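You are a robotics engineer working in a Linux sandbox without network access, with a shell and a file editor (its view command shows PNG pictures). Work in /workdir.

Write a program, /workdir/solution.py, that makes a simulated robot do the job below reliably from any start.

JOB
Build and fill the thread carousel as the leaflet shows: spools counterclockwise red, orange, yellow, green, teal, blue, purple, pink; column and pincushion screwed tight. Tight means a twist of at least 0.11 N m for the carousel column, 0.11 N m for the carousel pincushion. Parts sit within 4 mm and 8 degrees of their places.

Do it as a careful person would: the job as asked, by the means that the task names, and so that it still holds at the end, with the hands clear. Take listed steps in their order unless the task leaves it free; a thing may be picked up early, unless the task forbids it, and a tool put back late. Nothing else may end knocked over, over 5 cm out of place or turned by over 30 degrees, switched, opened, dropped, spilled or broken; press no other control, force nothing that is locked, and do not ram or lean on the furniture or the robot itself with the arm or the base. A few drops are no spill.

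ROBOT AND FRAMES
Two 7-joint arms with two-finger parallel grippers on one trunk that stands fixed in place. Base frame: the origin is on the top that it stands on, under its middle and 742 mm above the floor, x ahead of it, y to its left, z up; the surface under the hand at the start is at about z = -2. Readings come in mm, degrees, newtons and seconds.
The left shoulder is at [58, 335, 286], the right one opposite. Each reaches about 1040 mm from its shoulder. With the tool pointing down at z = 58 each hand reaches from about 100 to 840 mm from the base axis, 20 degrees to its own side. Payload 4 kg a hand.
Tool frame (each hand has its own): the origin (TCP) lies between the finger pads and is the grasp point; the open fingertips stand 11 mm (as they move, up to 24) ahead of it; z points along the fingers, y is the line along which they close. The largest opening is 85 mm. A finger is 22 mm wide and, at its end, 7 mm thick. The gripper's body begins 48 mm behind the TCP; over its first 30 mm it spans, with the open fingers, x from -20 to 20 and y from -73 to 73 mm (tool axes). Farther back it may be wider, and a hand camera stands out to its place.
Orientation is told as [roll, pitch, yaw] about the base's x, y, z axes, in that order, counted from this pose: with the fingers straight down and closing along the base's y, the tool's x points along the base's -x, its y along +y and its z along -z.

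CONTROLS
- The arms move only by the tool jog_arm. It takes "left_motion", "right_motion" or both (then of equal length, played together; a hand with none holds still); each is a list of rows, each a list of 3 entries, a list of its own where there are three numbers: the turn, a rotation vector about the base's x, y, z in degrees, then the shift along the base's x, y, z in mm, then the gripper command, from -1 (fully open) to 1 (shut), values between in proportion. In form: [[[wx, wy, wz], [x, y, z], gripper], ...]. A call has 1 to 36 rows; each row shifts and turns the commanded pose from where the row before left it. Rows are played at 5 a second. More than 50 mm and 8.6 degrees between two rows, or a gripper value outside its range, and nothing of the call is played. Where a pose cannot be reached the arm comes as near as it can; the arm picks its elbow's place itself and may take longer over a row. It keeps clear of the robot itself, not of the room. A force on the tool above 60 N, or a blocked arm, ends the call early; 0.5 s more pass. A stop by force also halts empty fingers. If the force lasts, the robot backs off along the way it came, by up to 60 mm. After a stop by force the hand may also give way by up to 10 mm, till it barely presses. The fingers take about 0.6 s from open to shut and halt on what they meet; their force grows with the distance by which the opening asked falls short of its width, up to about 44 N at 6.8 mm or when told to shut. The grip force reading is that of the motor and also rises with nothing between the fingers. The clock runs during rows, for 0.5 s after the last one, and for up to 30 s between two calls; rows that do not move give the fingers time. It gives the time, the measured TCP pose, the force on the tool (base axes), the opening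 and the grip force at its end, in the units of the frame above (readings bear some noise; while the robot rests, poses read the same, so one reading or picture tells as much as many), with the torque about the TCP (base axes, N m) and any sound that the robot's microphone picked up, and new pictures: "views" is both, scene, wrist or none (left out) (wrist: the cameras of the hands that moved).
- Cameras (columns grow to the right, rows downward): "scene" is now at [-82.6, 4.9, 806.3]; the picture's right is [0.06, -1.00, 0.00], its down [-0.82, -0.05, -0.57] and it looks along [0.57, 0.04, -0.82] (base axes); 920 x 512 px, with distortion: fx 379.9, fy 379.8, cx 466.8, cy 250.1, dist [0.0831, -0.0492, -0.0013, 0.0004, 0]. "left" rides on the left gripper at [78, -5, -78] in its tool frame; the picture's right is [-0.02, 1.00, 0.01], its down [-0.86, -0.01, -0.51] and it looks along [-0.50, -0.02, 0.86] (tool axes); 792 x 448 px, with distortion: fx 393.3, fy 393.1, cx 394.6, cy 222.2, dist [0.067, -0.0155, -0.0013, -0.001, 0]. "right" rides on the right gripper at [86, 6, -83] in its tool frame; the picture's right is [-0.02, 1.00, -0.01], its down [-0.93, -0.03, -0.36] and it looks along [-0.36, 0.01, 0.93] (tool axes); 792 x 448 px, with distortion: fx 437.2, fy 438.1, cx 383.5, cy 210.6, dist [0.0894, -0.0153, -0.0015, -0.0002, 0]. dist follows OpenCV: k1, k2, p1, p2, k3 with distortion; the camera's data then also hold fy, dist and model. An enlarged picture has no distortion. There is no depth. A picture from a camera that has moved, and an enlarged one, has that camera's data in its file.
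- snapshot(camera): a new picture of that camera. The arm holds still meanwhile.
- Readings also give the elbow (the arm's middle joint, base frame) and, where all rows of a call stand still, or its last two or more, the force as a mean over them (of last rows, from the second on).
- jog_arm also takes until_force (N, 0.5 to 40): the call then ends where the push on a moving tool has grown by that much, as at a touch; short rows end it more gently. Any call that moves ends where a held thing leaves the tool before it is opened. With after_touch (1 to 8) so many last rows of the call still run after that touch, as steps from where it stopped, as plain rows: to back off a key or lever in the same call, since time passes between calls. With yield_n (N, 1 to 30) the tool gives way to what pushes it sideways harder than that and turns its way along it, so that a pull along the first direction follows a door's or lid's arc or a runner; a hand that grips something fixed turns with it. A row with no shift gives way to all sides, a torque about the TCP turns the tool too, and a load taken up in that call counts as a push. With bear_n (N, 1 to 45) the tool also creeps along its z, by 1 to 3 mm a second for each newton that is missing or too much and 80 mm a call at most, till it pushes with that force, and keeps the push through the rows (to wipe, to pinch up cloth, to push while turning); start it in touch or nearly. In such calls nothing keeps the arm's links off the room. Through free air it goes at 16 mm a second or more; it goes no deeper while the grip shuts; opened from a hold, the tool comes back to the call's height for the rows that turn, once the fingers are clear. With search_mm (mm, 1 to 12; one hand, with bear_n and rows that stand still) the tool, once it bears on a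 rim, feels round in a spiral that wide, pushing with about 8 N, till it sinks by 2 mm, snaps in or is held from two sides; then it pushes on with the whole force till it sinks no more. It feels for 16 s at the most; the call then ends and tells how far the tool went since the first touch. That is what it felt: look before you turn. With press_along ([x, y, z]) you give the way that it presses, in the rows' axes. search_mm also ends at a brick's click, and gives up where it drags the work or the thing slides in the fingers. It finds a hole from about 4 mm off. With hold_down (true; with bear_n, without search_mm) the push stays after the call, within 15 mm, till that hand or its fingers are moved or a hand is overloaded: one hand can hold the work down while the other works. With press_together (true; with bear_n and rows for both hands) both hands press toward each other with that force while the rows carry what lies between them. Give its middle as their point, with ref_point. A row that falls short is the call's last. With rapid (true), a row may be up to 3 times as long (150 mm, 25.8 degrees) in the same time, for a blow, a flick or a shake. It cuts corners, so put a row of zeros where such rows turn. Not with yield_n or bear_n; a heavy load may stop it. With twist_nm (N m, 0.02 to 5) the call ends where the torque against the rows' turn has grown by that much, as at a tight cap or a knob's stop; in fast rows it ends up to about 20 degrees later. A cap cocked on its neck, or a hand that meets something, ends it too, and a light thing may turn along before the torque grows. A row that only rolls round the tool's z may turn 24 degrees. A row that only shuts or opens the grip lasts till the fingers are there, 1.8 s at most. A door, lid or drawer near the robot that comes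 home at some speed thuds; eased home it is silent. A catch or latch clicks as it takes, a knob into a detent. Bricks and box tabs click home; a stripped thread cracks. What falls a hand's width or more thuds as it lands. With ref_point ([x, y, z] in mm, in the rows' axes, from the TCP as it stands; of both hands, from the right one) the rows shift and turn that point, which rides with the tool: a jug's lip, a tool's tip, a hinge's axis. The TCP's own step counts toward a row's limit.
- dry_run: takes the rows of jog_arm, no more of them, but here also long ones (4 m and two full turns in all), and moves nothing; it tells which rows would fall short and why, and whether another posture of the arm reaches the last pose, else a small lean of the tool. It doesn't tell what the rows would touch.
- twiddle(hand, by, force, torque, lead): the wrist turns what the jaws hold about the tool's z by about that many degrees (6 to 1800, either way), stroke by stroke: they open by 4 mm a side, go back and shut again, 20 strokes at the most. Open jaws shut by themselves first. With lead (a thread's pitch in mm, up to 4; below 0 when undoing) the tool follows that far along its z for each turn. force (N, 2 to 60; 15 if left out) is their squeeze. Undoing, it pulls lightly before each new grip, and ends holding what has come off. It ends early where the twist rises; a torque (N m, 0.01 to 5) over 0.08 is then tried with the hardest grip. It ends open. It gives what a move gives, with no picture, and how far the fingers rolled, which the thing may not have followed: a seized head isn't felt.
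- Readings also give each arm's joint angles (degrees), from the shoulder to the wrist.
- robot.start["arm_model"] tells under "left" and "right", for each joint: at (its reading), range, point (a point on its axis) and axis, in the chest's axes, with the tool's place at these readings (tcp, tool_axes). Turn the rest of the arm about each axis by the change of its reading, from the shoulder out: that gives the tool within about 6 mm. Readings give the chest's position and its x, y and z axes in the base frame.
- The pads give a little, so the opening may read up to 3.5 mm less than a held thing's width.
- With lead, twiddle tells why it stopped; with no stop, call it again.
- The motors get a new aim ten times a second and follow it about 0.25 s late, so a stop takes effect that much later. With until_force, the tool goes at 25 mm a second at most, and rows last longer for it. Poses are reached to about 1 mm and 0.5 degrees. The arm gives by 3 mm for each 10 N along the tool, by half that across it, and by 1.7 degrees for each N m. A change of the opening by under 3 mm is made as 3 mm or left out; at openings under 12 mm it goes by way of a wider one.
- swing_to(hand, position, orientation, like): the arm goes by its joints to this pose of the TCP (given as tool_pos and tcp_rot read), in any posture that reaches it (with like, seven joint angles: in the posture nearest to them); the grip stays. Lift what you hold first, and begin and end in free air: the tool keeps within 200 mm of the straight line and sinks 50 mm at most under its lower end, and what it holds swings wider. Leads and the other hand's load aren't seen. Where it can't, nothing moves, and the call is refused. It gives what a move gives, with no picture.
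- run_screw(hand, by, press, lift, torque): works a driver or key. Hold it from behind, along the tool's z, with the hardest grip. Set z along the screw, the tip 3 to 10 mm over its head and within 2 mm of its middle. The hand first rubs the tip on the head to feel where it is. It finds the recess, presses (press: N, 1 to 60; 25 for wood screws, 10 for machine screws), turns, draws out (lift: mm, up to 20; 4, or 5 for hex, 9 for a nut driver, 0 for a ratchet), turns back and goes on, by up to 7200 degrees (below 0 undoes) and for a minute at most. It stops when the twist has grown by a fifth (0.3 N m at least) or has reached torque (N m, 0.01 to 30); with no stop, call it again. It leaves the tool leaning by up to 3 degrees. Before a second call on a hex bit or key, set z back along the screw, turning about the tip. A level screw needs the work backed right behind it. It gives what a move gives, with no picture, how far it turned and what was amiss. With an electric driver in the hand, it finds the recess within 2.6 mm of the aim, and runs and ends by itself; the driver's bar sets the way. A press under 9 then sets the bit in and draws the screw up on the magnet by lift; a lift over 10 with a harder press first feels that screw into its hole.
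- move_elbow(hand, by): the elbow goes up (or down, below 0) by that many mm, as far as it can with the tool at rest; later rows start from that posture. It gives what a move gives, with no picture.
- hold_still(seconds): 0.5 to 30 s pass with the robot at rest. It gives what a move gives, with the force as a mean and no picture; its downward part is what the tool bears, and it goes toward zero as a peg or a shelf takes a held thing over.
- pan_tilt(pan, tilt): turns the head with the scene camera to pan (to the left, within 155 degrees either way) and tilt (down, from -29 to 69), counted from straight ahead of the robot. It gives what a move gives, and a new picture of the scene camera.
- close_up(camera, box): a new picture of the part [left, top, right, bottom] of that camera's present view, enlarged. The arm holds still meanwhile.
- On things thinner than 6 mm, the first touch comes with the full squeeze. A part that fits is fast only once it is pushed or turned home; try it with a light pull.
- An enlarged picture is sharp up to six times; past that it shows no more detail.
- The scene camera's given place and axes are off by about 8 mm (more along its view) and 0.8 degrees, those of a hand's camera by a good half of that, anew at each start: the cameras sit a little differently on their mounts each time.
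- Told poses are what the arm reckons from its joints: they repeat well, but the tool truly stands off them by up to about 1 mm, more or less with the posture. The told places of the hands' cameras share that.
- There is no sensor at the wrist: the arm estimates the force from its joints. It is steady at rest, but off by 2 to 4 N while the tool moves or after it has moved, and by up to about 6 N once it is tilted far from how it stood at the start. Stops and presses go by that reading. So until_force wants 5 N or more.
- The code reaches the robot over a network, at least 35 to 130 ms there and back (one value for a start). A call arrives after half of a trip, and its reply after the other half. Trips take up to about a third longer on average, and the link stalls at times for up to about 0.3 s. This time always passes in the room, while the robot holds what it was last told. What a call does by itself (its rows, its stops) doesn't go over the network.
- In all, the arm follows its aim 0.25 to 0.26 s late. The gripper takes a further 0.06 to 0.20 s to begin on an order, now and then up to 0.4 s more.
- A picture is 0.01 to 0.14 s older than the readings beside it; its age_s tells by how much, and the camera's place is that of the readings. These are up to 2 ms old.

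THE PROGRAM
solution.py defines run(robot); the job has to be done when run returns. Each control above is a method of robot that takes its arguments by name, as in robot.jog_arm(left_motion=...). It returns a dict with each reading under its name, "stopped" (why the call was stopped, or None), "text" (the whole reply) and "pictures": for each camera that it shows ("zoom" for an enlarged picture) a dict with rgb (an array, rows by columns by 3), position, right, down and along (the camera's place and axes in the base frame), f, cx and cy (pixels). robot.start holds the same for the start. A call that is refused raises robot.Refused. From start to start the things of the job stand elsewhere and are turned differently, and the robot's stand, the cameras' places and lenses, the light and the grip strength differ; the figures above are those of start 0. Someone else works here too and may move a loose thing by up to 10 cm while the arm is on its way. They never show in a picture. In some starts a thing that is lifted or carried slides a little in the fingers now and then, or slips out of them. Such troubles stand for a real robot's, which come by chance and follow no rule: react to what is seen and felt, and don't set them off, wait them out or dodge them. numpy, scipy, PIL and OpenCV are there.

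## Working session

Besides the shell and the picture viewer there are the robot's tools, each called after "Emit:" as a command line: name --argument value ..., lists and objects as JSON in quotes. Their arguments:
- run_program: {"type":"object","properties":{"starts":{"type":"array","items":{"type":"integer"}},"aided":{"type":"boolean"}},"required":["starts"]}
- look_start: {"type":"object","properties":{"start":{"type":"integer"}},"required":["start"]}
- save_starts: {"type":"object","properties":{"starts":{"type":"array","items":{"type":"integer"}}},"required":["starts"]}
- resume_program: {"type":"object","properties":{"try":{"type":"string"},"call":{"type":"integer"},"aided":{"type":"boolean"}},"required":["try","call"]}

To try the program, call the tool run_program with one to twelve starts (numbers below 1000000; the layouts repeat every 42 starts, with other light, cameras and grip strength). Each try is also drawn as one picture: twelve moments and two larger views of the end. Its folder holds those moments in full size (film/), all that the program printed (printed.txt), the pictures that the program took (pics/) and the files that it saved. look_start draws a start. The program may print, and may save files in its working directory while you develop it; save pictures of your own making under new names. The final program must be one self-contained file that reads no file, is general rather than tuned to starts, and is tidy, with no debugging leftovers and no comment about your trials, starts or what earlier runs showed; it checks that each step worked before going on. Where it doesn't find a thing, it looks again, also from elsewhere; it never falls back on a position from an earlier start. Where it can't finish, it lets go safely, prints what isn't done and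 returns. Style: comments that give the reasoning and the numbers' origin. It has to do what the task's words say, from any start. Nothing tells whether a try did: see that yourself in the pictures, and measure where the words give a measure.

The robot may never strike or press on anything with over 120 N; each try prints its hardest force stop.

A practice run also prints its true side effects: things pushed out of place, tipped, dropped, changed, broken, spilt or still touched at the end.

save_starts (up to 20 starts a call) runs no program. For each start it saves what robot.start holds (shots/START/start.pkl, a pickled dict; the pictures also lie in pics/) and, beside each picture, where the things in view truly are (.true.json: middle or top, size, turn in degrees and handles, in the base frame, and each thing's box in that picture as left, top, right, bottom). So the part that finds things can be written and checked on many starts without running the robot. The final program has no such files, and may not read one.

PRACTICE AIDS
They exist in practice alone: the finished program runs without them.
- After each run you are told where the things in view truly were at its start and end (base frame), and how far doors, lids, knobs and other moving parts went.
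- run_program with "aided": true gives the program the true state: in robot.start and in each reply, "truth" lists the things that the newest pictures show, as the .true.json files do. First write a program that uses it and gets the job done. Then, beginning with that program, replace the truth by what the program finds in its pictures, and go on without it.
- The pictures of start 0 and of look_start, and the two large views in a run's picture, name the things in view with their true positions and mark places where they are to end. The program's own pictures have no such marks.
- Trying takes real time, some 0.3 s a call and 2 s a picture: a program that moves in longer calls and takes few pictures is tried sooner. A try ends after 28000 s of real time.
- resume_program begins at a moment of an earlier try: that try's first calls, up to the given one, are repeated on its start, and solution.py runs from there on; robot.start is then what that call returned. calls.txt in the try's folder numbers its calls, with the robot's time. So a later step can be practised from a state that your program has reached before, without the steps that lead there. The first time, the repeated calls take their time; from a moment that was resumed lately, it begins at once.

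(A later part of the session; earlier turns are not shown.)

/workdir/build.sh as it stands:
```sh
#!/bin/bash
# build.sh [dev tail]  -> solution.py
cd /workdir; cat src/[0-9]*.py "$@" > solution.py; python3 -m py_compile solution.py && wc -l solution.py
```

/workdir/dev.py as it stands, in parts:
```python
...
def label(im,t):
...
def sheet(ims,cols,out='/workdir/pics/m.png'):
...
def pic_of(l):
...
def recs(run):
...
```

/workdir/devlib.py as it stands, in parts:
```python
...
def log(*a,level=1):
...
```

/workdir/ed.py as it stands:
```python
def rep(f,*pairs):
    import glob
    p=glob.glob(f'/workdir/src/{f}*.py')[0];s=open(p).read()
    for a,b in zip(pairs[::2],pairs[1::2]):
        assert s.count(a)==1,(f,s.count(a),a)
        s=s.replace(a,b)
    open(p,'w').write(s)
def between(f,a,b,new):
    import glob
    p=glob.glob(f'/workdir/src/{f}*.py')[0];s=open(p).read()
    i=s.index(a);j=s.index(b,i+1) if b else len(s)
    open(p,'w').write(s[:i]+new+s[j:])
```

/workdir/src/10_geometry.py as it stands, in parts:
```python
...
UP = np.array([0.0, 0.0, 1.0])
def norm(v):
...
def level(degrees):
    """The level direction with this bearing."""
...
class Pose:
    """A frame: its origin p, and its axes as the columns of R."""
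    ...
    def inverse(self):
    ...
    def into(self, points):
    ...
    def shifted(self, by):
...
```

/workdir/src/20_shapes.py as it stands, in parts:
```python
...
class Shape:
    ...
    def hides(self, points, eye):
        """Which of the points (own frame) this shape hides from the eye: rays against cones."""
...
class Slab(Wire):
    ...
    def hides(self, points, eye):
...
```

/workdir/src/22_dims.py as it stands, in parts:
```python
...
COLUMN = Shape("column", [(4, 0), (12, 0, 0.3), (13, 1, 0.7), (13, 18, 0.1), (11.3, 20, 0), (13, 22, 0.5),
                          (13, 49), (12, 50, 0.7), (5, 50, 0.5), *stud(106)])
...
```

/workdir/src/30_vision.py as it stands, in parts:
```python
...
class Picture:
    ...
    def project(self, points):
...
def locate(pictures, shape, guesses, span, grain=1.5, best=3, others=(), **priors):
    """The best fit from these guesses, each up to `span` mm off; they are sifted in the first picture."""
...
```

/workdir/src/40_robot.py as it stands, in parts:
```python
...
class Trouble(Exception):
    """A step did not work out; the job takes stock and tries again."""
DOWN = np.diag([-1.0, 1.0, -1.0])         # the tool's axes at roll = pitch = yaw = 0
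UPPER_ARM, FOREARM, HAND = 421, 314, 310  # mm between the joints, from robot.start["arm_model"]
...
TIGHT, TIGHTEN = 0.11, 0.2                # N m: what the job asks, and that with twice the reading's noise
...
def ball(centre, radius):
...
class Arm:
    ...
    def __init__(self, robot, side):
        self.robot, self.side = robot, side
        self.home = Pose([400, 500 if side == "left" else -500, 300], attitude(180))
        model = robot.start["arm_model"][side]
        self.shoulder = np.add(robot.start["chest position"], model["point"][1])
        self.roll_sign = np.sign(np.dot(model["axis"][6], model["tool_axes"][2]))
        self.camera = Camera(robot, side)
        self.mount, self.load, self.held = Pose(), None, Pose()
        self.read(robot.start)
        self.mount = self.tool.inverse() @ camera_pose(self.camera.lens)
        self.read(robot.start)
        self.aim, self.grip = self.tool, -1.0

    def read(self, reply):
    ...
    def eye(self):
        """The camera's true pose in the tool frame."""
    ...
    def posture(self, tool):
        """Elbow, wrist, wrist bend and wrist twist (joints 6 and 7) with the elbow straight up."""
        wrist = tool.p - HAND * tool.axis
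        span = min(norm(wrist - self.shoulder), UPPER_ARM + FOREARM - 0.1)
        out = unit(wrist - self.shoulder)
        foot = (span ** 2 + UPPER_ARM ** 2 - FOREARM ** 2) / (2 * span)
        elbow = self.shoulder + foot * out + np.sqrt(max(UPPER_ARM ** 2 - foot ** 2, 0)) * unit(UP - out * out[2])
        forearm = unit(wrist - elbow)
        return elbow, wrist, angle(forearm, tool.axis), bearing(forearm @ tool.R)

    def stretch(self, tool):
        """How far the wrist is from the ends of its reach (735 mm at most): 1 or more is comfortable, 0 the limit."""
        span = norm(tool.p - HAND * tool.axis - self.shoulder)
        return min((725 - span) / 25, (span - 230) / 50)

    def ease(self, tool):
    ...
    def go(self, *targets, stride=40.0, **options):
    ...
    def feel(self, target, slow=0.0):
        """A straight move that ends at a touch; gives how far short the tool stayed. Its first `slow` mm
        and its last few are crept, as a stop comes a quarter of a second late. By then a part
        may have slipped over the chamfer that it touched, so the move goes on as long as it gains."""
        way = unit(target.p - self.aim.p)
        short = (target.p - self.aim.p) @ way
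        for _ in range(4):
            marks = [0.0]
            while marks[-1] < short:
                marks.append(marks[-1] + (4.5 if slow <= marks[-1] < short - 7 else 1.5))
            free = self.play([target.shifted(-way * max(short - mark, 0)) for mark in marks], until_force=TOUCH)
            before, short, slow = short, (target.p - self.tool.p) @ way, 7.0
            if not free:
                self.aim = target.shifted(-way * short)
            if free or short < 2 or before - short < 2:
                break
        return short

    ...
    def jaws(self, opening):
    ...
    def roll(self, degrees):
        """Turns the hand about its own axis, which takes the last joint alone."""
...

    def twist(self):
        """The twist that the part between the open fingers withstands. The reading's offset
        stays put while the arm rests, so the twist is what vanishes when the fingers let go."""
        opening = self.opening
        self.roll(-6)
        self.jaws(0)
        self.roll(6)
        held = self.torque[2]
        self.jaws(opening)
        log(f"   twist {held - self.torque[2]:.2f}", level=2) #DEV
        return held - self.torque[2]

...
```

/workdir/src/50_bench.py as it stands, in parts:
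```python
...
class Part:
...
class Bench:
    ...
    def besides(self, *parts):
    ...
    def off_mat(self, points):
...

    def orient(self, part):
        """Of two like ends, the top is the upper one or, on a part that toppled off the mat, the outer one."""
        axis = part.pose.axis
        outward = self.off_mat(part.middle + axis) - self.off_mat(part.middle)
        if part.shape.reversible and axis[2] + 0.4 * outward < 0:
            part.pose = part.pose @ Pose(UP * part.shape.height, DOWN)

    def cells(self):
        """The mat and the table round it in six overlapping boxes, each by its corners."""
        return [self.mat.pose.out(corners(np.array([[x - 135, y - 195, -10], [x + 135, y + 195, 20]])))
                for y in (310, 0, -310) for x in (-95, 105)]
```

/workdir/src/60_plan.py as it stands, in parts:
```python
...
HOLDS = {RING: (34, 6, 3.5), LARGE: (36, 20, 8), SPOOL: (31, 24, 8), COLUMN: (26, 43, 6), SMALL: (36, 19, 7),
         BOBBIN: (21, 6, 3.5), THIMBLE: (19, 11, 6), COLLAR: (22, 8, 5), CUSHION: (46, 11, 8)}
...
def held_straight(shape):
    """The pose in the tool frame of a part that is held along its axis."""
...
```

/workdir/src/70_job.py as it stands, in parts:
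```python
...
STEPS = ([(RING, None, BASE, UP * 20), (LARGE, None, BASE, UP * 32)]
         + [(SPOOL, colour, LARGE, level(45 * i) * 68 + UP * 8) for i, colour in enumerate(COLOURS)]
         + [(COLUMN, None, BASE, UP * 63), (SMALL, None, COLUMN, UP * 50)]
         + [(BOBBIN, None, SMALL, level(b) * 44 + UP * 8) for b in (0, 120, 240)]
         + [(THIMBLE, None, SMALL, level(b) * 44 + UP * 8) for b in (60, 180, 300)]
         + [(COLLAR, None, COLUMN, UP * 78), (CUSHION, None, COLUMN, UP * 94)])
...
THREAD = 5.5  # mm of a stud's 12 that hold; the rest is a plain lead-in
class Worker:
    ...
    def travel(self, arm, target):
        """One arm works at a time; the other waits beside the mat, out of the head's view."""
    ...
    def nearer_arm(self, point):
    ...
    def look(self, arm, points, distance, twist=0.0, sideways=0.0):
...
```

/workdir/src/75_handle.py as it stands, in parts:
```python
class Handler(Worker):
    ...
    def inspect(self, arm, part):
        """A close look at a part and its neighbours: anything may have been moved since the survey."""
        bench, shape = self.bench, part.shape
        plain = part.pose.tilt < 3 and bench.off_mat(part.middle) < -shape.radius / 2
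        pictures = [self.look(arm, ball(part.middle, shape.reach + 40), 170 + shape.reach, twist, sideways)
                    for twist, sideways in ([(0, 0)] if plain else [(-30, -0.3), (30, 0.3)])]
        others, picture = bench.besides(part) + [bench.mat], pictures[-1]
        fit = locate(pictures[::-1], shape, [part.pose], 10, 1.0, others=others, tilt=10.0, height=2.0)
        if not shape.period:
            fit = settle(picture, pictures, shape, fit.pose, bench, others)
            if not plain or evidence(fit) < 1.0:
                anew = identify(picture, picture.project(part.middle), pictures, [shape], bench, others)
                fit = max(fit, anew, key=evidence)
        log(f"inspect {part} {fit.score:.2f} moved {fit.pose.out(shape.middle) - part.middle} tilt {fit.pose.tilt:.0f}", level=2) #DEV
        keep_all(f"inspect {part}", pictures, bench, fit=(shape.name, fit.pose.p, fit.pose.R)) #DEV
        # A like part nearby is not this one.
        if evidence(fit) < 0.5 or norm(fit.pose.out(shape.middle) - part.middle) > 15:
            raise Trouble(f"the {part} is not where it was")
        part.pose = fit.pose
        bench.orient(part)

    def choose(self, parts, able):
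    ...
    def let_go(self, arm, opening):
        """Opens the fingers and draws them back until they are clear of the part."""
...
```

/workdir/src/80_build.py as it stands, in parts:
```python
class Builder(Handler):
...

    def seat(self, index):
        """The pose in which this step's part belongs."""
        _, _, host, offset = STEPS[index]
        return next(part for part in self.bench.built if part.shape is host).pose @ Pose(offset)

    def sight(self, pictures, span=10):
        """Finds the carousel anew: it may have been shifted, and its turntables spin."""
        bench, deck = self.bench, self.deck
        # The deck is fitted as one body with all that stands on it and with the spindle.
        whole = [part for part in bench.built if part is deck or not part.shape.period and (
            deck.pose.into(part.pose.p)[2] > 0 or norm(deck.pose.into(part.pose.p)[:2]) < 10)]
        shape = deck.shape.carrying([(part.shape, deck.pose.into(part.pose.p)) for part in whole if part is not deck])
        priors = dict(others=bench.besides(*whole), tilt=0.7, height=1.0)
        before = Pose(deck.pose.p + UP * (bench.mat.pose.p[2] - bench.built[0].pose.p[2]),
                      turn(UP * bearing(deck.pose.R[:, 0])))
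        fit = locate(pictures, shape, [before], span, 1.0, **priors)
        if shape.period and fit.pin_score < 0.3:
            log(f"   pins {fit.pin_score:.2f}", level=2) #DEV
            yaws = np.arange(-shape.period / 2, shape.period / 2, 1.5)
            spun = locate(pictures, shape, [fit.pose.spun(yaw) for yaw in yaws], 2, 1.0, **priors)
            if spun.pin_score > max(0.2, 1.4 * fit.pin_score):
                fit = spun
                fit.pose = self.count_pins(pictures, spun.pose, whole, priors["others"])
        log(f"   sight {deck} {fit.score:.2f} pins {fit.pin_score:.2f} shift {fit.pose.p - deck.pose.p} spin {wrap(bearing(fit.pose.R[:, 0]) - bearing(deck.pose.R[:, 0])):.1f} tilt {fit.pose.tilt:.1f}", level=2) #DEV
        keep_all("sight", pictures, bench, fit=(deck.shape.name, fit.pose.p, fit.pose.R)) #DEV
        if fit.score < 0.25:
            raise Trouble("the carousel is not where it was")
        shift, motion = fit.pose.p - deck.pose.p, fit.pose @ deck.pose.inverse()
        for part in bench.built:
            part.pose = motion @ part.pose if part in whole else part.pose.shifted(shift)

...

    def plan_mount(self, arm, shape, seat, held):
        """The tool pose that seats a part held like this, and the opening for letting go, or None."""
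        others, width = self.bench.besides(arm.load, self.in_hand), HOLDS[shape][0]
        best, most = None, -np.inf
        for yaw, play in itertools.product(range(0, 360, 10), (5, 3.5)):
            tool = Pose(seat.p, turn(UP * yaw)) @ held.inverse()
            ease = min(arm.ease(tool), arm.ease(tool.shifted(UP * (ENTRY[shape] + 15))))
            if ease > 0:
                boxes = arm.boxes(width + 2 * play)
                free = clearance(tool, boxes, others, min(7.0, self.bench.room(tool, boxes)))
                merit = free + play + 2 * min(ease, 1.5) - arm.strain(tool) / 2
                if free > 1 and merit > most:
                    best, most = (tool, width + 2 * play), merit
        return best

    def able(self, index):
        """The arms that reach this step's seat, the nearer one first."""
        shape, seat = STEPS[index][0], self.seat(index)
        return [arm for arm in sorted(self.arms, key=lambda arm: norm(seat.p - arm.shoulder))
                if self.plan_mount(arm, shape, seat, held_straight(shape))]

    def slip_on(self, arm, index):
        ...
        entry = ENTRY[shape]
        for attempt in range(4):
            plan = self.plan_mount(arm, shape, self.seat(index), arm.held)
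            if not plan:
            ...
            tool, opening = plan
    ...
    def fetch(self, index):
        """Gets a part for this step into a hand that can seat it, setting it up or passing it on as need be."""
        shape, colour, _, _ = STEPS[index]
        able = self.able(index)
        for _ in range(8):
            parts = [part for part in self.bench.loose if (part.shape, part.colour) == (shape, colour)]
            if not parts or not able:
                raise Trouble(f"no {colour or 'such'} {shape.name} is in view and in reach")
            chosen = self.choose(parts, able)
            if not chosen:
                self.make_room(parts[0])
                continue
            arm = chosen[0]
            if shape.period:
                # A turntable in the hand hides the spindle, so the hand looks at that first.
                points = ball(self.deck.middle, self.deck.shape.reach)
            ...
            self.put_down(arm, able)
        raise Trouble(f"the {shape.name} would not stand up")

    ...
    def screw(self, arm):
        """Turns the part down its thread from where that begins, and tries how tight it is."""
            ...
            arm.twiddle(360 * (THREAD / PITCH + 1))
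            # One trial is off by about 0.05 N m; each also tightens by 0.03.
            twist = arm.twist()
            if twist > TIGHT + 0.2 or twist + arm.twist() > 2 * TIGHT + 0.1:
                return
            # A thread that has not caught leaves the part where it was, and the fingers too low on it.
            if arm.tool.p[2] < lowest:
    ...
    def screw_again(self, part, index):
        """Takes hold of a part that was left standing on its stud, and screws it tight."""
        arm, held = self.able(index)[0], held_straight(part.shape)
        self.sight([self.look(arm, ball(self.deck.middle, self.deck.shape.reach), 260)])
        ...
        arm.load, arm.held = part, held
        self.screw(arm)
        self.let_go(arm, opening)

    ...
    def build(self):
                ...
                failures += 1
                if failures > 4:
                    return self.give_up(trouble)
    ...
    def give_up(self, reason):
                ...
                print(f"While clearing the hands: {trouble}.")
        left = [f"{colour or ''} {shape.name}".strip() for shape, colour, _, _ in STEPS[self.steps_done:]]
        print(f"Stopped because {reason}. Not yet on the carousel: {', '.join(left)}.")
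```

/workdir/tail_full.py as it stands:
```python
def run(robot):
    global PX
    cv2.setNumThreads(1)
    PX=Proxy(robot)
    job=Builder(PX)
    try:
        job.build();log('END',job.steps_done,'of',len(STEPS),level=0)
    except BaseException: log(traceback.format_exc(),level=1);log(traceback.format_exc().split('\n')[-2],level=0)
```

Emit:
resume_program --try "020_start8" --call 360 --aided true

```text
start 8: the program ran to its end; ended at 874 s after 175 calls; force stops 0; side effects: none; picture: runs/022_start8/film.png
truly, at the start (base frame, mm): carousel base middle [457.0, -19.0, 45.0], turned 89.0 degrees; bearing ring middle [619.0, -314.0, 13.0], turned 92.0 degrees; large turntable middle [459.0, -278.0, 27.0], turned 41.0 degrees; carousel spool middle [518.0, 220.0, 29.0], turned 40.0 degrees; carousel spool middle [553.0, 287.0, 29.0], turned 134.0 degrees; carousel spool middle [342.0, 163.0, 29.0], turned -170.0 degrees; carousel spool middle [567.0, 127.0, 29.0], turned -142.0 degrees; carousel spool middle [556.0, 381.0, 12.0], turned 10.0 degrees; carousel spool middle [620.0, -35.0, 29.0], turned -67.0 degrees; carousel spool middle [605.0, 183.0, 29.0], turned -104.0 degrees; carousel spool middle [622.0, 46.0, 29.0], turned 161.0 degrees; small turntable middle [414.0, 335.0, 21.0], turned 98.0 degrees; carousel bobbin middle [330.0, 57.0, 8.0], turned -151.0 degrees; carousel thimble middle [410.0, 97.0, 18.0], turned 82.0 degrees; carousel bobbin middle [358.0, -91.0, 13.0], turned 170.0 degrees; carousel thimble middle [461.0, 95.0, 18.0], turned 92.0 degrees
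truly, at the end (base frame, mm): carousel base middle [457.0, -19.0, 45.0], turned 89.0 degrees; bearing ring middle [457.0, -18.0, 33.0], turned 132.0 degrees; large turntable middle [457.0, -19.0, 59.0], turned 75.0 degrees; carousel spool middle [475.0, 46.0, 70.0], turned 20.0 degrees; carousel spool middle [423.0, 40.0, 70.0], turned 105.0 degrees; carousel spool middle [392.0, -1.0, 70.0], turned 139.0 degrees; carousel spool middle [398.0, -53.0, 70.0], turned 176.0 degrees; carousel spool middle [439.0, -85.0, 70.0], turned 17.0 degrees; carousel spool middle [491.0, -78.0, 70.0], turned -72.0 degrees; carousel spool middle [522.0, -37.0, 70.0], turned -84.0 degrees; carousel spool middle [516.0, 15.0, 70.0], turned 151.0 degrees; small turntable middle [414.0, 335.0, 21.0], turned 98.0 degrees; carousel bobbin middle [330.0, 57.0, 8.0], turned -156.0 degrees; carousel thimble middle [369.0, 228.0, 18.0], turned 102.0 degrees; carousel bobbin middle [600.0, -383.0, 13.0], turned 130.0 degrees; carousel thimble middle [452.0, 171.0, 18.0], turned 91.0 degrees
```

```bash
cd /workdir; cut -c1-60 runs/022_start8/log.txt | paste - - ; cat > t14.py <<'E'
exec(open('dev.py').read())
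R=recs(sys.argv[1])
P=[];ims=[]
for r in R:
    p=pic_of(r['pics'][0])
    f=locate([p],COLUMN,[Pose(r['top']-UP*50)],3,.5,tilt=1.,height=.3)
    top=f.pose.out(UP*50)
    pts=top+level(np.arange(0,360,1.))[None]*np.arange(6.5,11.6,.25)[:,None,None]
    px=p.project(pts).astype(np.float32)
    g=cv2.remap(p.rgb.astype(np.float32).mean(2),px,None,cv2.INTER_LINEAR)
    hid=COLUMN.hides(f.pose.into(pts.reshape(-1,3))+UP*.1,f.pose.into(p.eye.p)).reshape(g.shape)
    hid=cv2.dilate(hid.astype(np.uint8),np.ones((3,25)))>0
    g=np.log(g);g=g-cv2.GaussianBlur(g,(0,0),10,sigmaY=4);g[hid]=0
    P.append(g);ims.append(label(cv2.resize(p.rgb[:,172:620],(220,220)),r['tag']))
out=[]
for i in range(1,len(P)):
    c=[(np.roll(P[i],s,1)*P[i-1]).sum()/np.sqrt((P[i]**2).sum()*(P[i-1]**2).sum()) for s in range(-20,21)]
    out.append(f"{R[i]['tag']}:{np.argmax(c)-20}({max(c):.1f})")
print('  '.join(out));sheet(ims[:3]+ims[-3:],6)
E
timeout 300 python3 t14.py 022_start8
```

```text
[361 664s]    twiddle 920.0 None at [457.5 -18.6 133.9] j7 -	[362 706s]    twiddle 1330.0 None at [457.4 -18.8 132.8] j7 
[364 709s]    wrist 3.9 -7.0	[369 714s] 1340 -0.01 0.00 [0.4 0.5 0.2]
[374 719s] 1350 0.02 -0.06 [ 0.3 -0.8  0. ]	[379 723s] 1360 -0.03 -0.13 [1.6 0.8 2.9]
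[384 728s] 1370 0.01 -0.05 [ 1.  -0.4  0.5]	[389 733s] 1380 0.01 0.11 [ 1.2 -0.2 -1.5]
[394 738s] 1390 0.00 -0.14 [1.2 0.8 1.3]	[399 742s] 1400 0.01 -0.08 [-0.1  0.7  0.1]
[404 747s] 1410 0.00 0.15 [ 1.7 -0.1 -1.4]	[409 752s] 1420 0.09 0.12 [ 3.6  2.3 -0.5]
[414 757s] 1430 0.02 0.00 [ 1.4 -0.8 -1.1]	[419 762s] 1440 0.01 0.17 [ 1.6  0.2 -0.4]
[424 767s] 1450 -0.02 0.08 [1.4 0.1 0.8]	[429 772s] 1460 0.01 -0.03 [ 0.8  0.5 -0.9]
[434 776s] 1470 0.01 0.05 [ 2.  -0.7 -0.5]	[439 782s] 1480 0.01 -0.06 [ 0.5 -0.5  1.2]
[444 787s] 1490 0.01 0.06 [ 0.4  0.  -1. ]	[449 791s] 1500 0.02 -0.03 [ 1.3 -0.3 -0.6]
[454 796s] 1510 0.01 -0.03 [ 0.6 -0.5 -1.2]	[459 801s] 1520 -0.01 0.02 [ 0.7 -0.1 -0.1]
[464 806s] 1530 0.02 0.03 [ 1.1  0.9 -1.9]	[469 811s] 1540 0.02 -0.10 [ 2.   1.3 -0.9]
[474 816s] 1550 0.00 -0.05 [ 1.4 -1.1 -0.1]	[479 821s] 1560 0.00 0.02 [ 2.8 -1.8 -0.7]
[484 825s] 1570 -0.01 -0.11 [ 0.   0.  -0.8]	[489 830s] 1580 0.01 -0.03 [ 1.5  0.6 -1.3]
[494 835s] 1590 0.01 -0.01 [ 2.2 -0.4  0.3]	[499 840s] 1600 0.02 -0.13 [ 0.5 -0.1  0.8]
[504 844s] 1610 0.01 0.16 [ 1.4  0.8 -1.7]	[509 849s] 1620 0.10 0.06 [ 0.7 -0.4 -2. ]
[514 854s] 1630 0.16 0.03 [-0.2  1.4  0.4]	[519 859s] 1640 0.19 0.16 [ 1.9 -0.8  1. ]
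[524 864s] 1650 0.18 0.17 [ 1.1 -0.1 -1.3]	[529 869s] 1660 0.17 0.24 [ 0.  -0.4 -0.6]
[534 874s] 1670 0.18 0.30 [ 1.7 -1.3  0.2]	
1340 -0.01:1(0.3)  1350 0.02:6(0.3)  1360 -0.03:0(0.3)  1370 0.01:0(0.4)  1380 0.01:0(0.4)  1390 0.00:4(0.4)  1400 0.01:0(0.4)  1410 0.00:5(0.4)  1420 0.09:9(0.4)  1430 0.02:0(0.5)  1440 0.01:0(0.5)  1450 -0.02:0(0.4)  1460 0.01:7(0.4)  1470 0.01:6(0.4)  1480 0.01:0(0.4)  1490 0.01:6(0.4)  1500 0.02:7(0.4)  1510 0.01:8(0.4)  1520 -0.01:8(0.4)  1530 0.02:0(0.4)  1540 0.02:7(0.4)  1550 0.00:1(0.4)  1560 0.00:0(0.5)  1570 -0.01:0(0.5)  1580 0.01:7(0.4)  1590 0.01:0(0.4)  1600 0.02:1(0.4)  1610 0.01:6(0.4)  1620 0.10:7(0.4)  1630 0.16:6(0.4)  1640 0.19:0(0.5)  1650 0.18:0(0.6)  1660 0.17:0(0.5)  1670 0.18:0(0.6)
```

```bash
cd /workdir
python3 - <<'E'
from ed import *
rep('40','''    def twist(self):
        """The twist that the part between the open fingers withstands. The reading's offset
        stays put while the arm rests, so the twist is what vanishes when the fingers let go."""
        opening = self.opening
        self.roll(-6)
        self.jaws(0)
        self.roll(6)
''','''    def twist(self, degrees):
        """The twist that the part between the fingers withstands when they turn on it. The reading's
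        offset stays put while the arm rests, so the twist is what vanishes when they let go."""
        opening = self.opening
        self.roll(-degrees)
        self.jaws(0)
        self.roll(degrees)
''',
'''        span = norm(tool.p - HAND * tool.axis - self.shoulder)
        return min((725 - span) / 25, (span - 230) / 50)
''','''        wrist = tool.p - HAND * tool.axis
        span = norm(wrist - self.shoulder)
        return min((725 - span) / 25, (span - 230) / 50, (norm(self.other_arm - wrist[:2]).min() - 150) / 40)
''',
'''        self.roll_sign =''','''        self.other_arm = np.linspace(self.shoulder, self.home.p, 8)[:, :2] * [1, -1]  # parked, seen from above
        self.roll_sign =''',
'''        """How far the wrist is from the ends of its reach (735 mm at most): 1 or more is comfortable, 0 the limit."""''',
'''        """How far the wrist is from the ends of its reach (735 mm at most) and from the other arm:
        1 or more is comfortable, 0 the limit."""''')
between('50','    def orient(','    def cells(','''    def orient(self, part, before=None):
        """Of two like ends, the top is the upper one. On a lying part it is the one that
        was the top `before`, or else the outer one, as on a part that toppled off the mat."""
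        axis = part.pose.axis
        hint = axis @ before.axis if before else self.off_mat(part.middle + axis) - self.off_mat(part.middle)
        if part.shape.reversible and axis[2] + 0.4 * hint < 0:
            part.pose = part.pose @ Pose(UP * part.shape.height, DOWN)

''')
rep('75','''        part.pose = fit.pose
        bench.orient(part)
''','''        before, part.pose = part.pose, fit.pose
        bench.orient(part, before)
''')
rep('80','''            # One trial is off by about 0.05 N m; each also tightens by 0.03.
            twist = arm.twist()
            if twist > TIGHT + 0.2 or twist + arm.twist() > 2 * TIGHT + 0.1:
                return
''','''            # A trial is off by up to 0.05 N m. On the slim column the pads give, and only longer ones tell.
            twists = []
            for degrees in (4, 12, 22, 32, 17):
                twists.append(arm.twist(degrees))
                if twists[-1] > TIGHT + 0.17:
                    return
            if np.mean(twists[1:]) > TIGHT + 0.05 / (1 + attempt):
                return
''','''        for _ in range(4):
            arm.twiddle''','''        for attempt in range(4):
            arm.twiddle''',
'''        whole = [part for part in bench.built if part is deck or not part.shape.period and (
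            deck.pose.into(part.pose.p)[2] > 0 or norm(deck.pose.into(part.pose.p)[:2]) < 10)]
''','''        whole = self.on_deck()
''',
'''    def seat(self, index):''','''    def on_deck(self):
        """The deck, all that stands on it, and the round parts on its axis."""
        deck = self.deck
        return [part for part in self.bench.built if part is deck or not part.shape.period and (
            deck.pose.into(part.pose.p)[2] > 0 or norm(deck.pose.into(part.pose.p)[:2]) < 10)]

    def seat(self, index):''',
'''    def plan_mount(self, arm, shape, seat, held):
        """The tool pose that seats a part held like this, and the opening for letting go, or None."""
        others, width = self.bench.besides(arm.load, self.in_hand), HOLDS[shape][0]
''','''    def plan_mount(self, arm, part, seat, held):
        """The tool pose that seats a part held like this, and the opening for letting go, or None."""
        others, shape, width = self.bench.besides(part), part.shape, HOLDS[part.shape][0]
''',
'''    def able(self, index):
        """The arms that reach this step's seat, the nearer one first."""
        shape, seat = STEPS[index][0], self.seat(index)
        return [arm for arm in sorted(self.arms, key=lambda arm: norm(seat.p - arm.shoulder))
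                if self.plan_mount(arm, shape, seat, held_straight(shape))]
''','''    def able(self, part, seat):
        """The arms that could bring the part to this seat, the nearer one first."""
        return [arm for arm in sorted(self.arms, key=lambda arm: norm(seat.p - arm.shoulder))
                if self.plan_mount(arm, part, seat, held_straight(part.shape))]

    def straddle(self, part, higher):
        """Brings open fingers round a part on the carousel's axis, that much higher than
        where they held it at first. Gives the arm and its opening."""
        arm = self.nearer_arm(part.middle)
        own = self.deck.pose.inverse() @ part.pose
        self.sight([self.look(arm, ball(self.deck.middle, self.deck.shape.reach), 240, twist) for twist in (-50, 50)])
        part.pose = self.deck.pose @ own
        plan = self.plan_mount(arm, part, part.pose.shifted(UP * higher), held_straight(part.shape))
        if not plan:
            raise Trouble(f"the {part} is out of reach")
        tool, opening = plan
        arm.jaws(opening)
        self.travel(arm, tool.shifted(UP * 80))
        if arm.feel(tool) > 2.5:
            raise Trouble(f"the fingers met something on the way to the {part}")
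        arm.load, arm.held = part, arm.tool.inverse() @ part.pose
        return arm, opening

    def spin_deck(self):
        """Turns the upper turntable on by its hub, which brings its far pins within reach."""
        deck = self.deck
        arm, opening = self.straddle(deck, 7)
        riders = [(part, deck.pose.inverse() @ part.pose) for part in self.on_deck()]
        arm.jaws(0)
        arm.roll(-38)
        log(f"SPIN {arm.opening} F {arm.force}") #DEV
        for part, own in riders:
            part.pose = deck.pose @ own
        self.let_go(arm, opening)
''',
'self.plan_mount(arm, shape, self.seat(index), arm.held)','self.plan_mount(arm, part, self.seat(index), arm.held)',
'''        able = self.able(index)
        for _ in range(8):
            parts = [part for part in self.bench.loose if (part.shape, part.colour) == (shape, colour)]
            if not parts or not able:
                raise Trouble(f"no {colour or 'such'} {shape.name} is in view and in reach")
''','''        parts = [part for part in self.bench.loose if (part.shape, part.colour) == (shape, colour)]
        if not parts:
            raise Trouble(f"no {Part(shape, None, colour)} is in view")
        for _ in range(12):
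            if not (able := self.able(parts[0], self.seat(index))):
                if not host.period:
                    raise Trouble("the carousel is out of reach")
                self.spin_deck()
                continue
''','shape, colour, _, _ = STEPS[index]\n        parts','shape, colour, host, _ = STEPS[index]\n        parts',
'''raise Trouble(f"the {shape.name} would not stand up")''','''raise Trouble(f"no hand gets the {shape.name} to its seat")''',
'''        left = [f"{colour or ''} {shape.name}".strip() for shape''','''        left = [str(Part(shape, None, colour)) for shape''')
between('80','        arm, held = self.able(index)[0]','        self.screw(arm)\n        self.let_go','''        part.pose = self.seat(index)
        arm, opening = self.straddle(part, THREAD)
''')
rep('80','if failures > 4:','if failures > 7:')
E
./build.sh devlib.py tail_full.py; python3 - <<'E'
exec(open('dev.py').read())
for s in (2,5,8,9,14,16):
    R=recs(f'020_start{s}')
    print(s,[(x['name'][-6:],x['tilt'],y['tilt']) for x,y in zip(R[0]['truth'],R[-1]['truth']) if x['tilt']>50 or y['tilt']>3])
E
```

```text
1846 solution.py
2 [(' spool', 90, 0)]
5 [(' spool', 90, 0), ('himble', 89, 0), ('bobbin', 90, 0)]
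8 [(' spool', 90, 0)]
9 [(' spool', 90, 0)]
14 [('bobbin', 90, 0)]
16 [(' spool', 90, 0), ('himble', 89, 0)]
```

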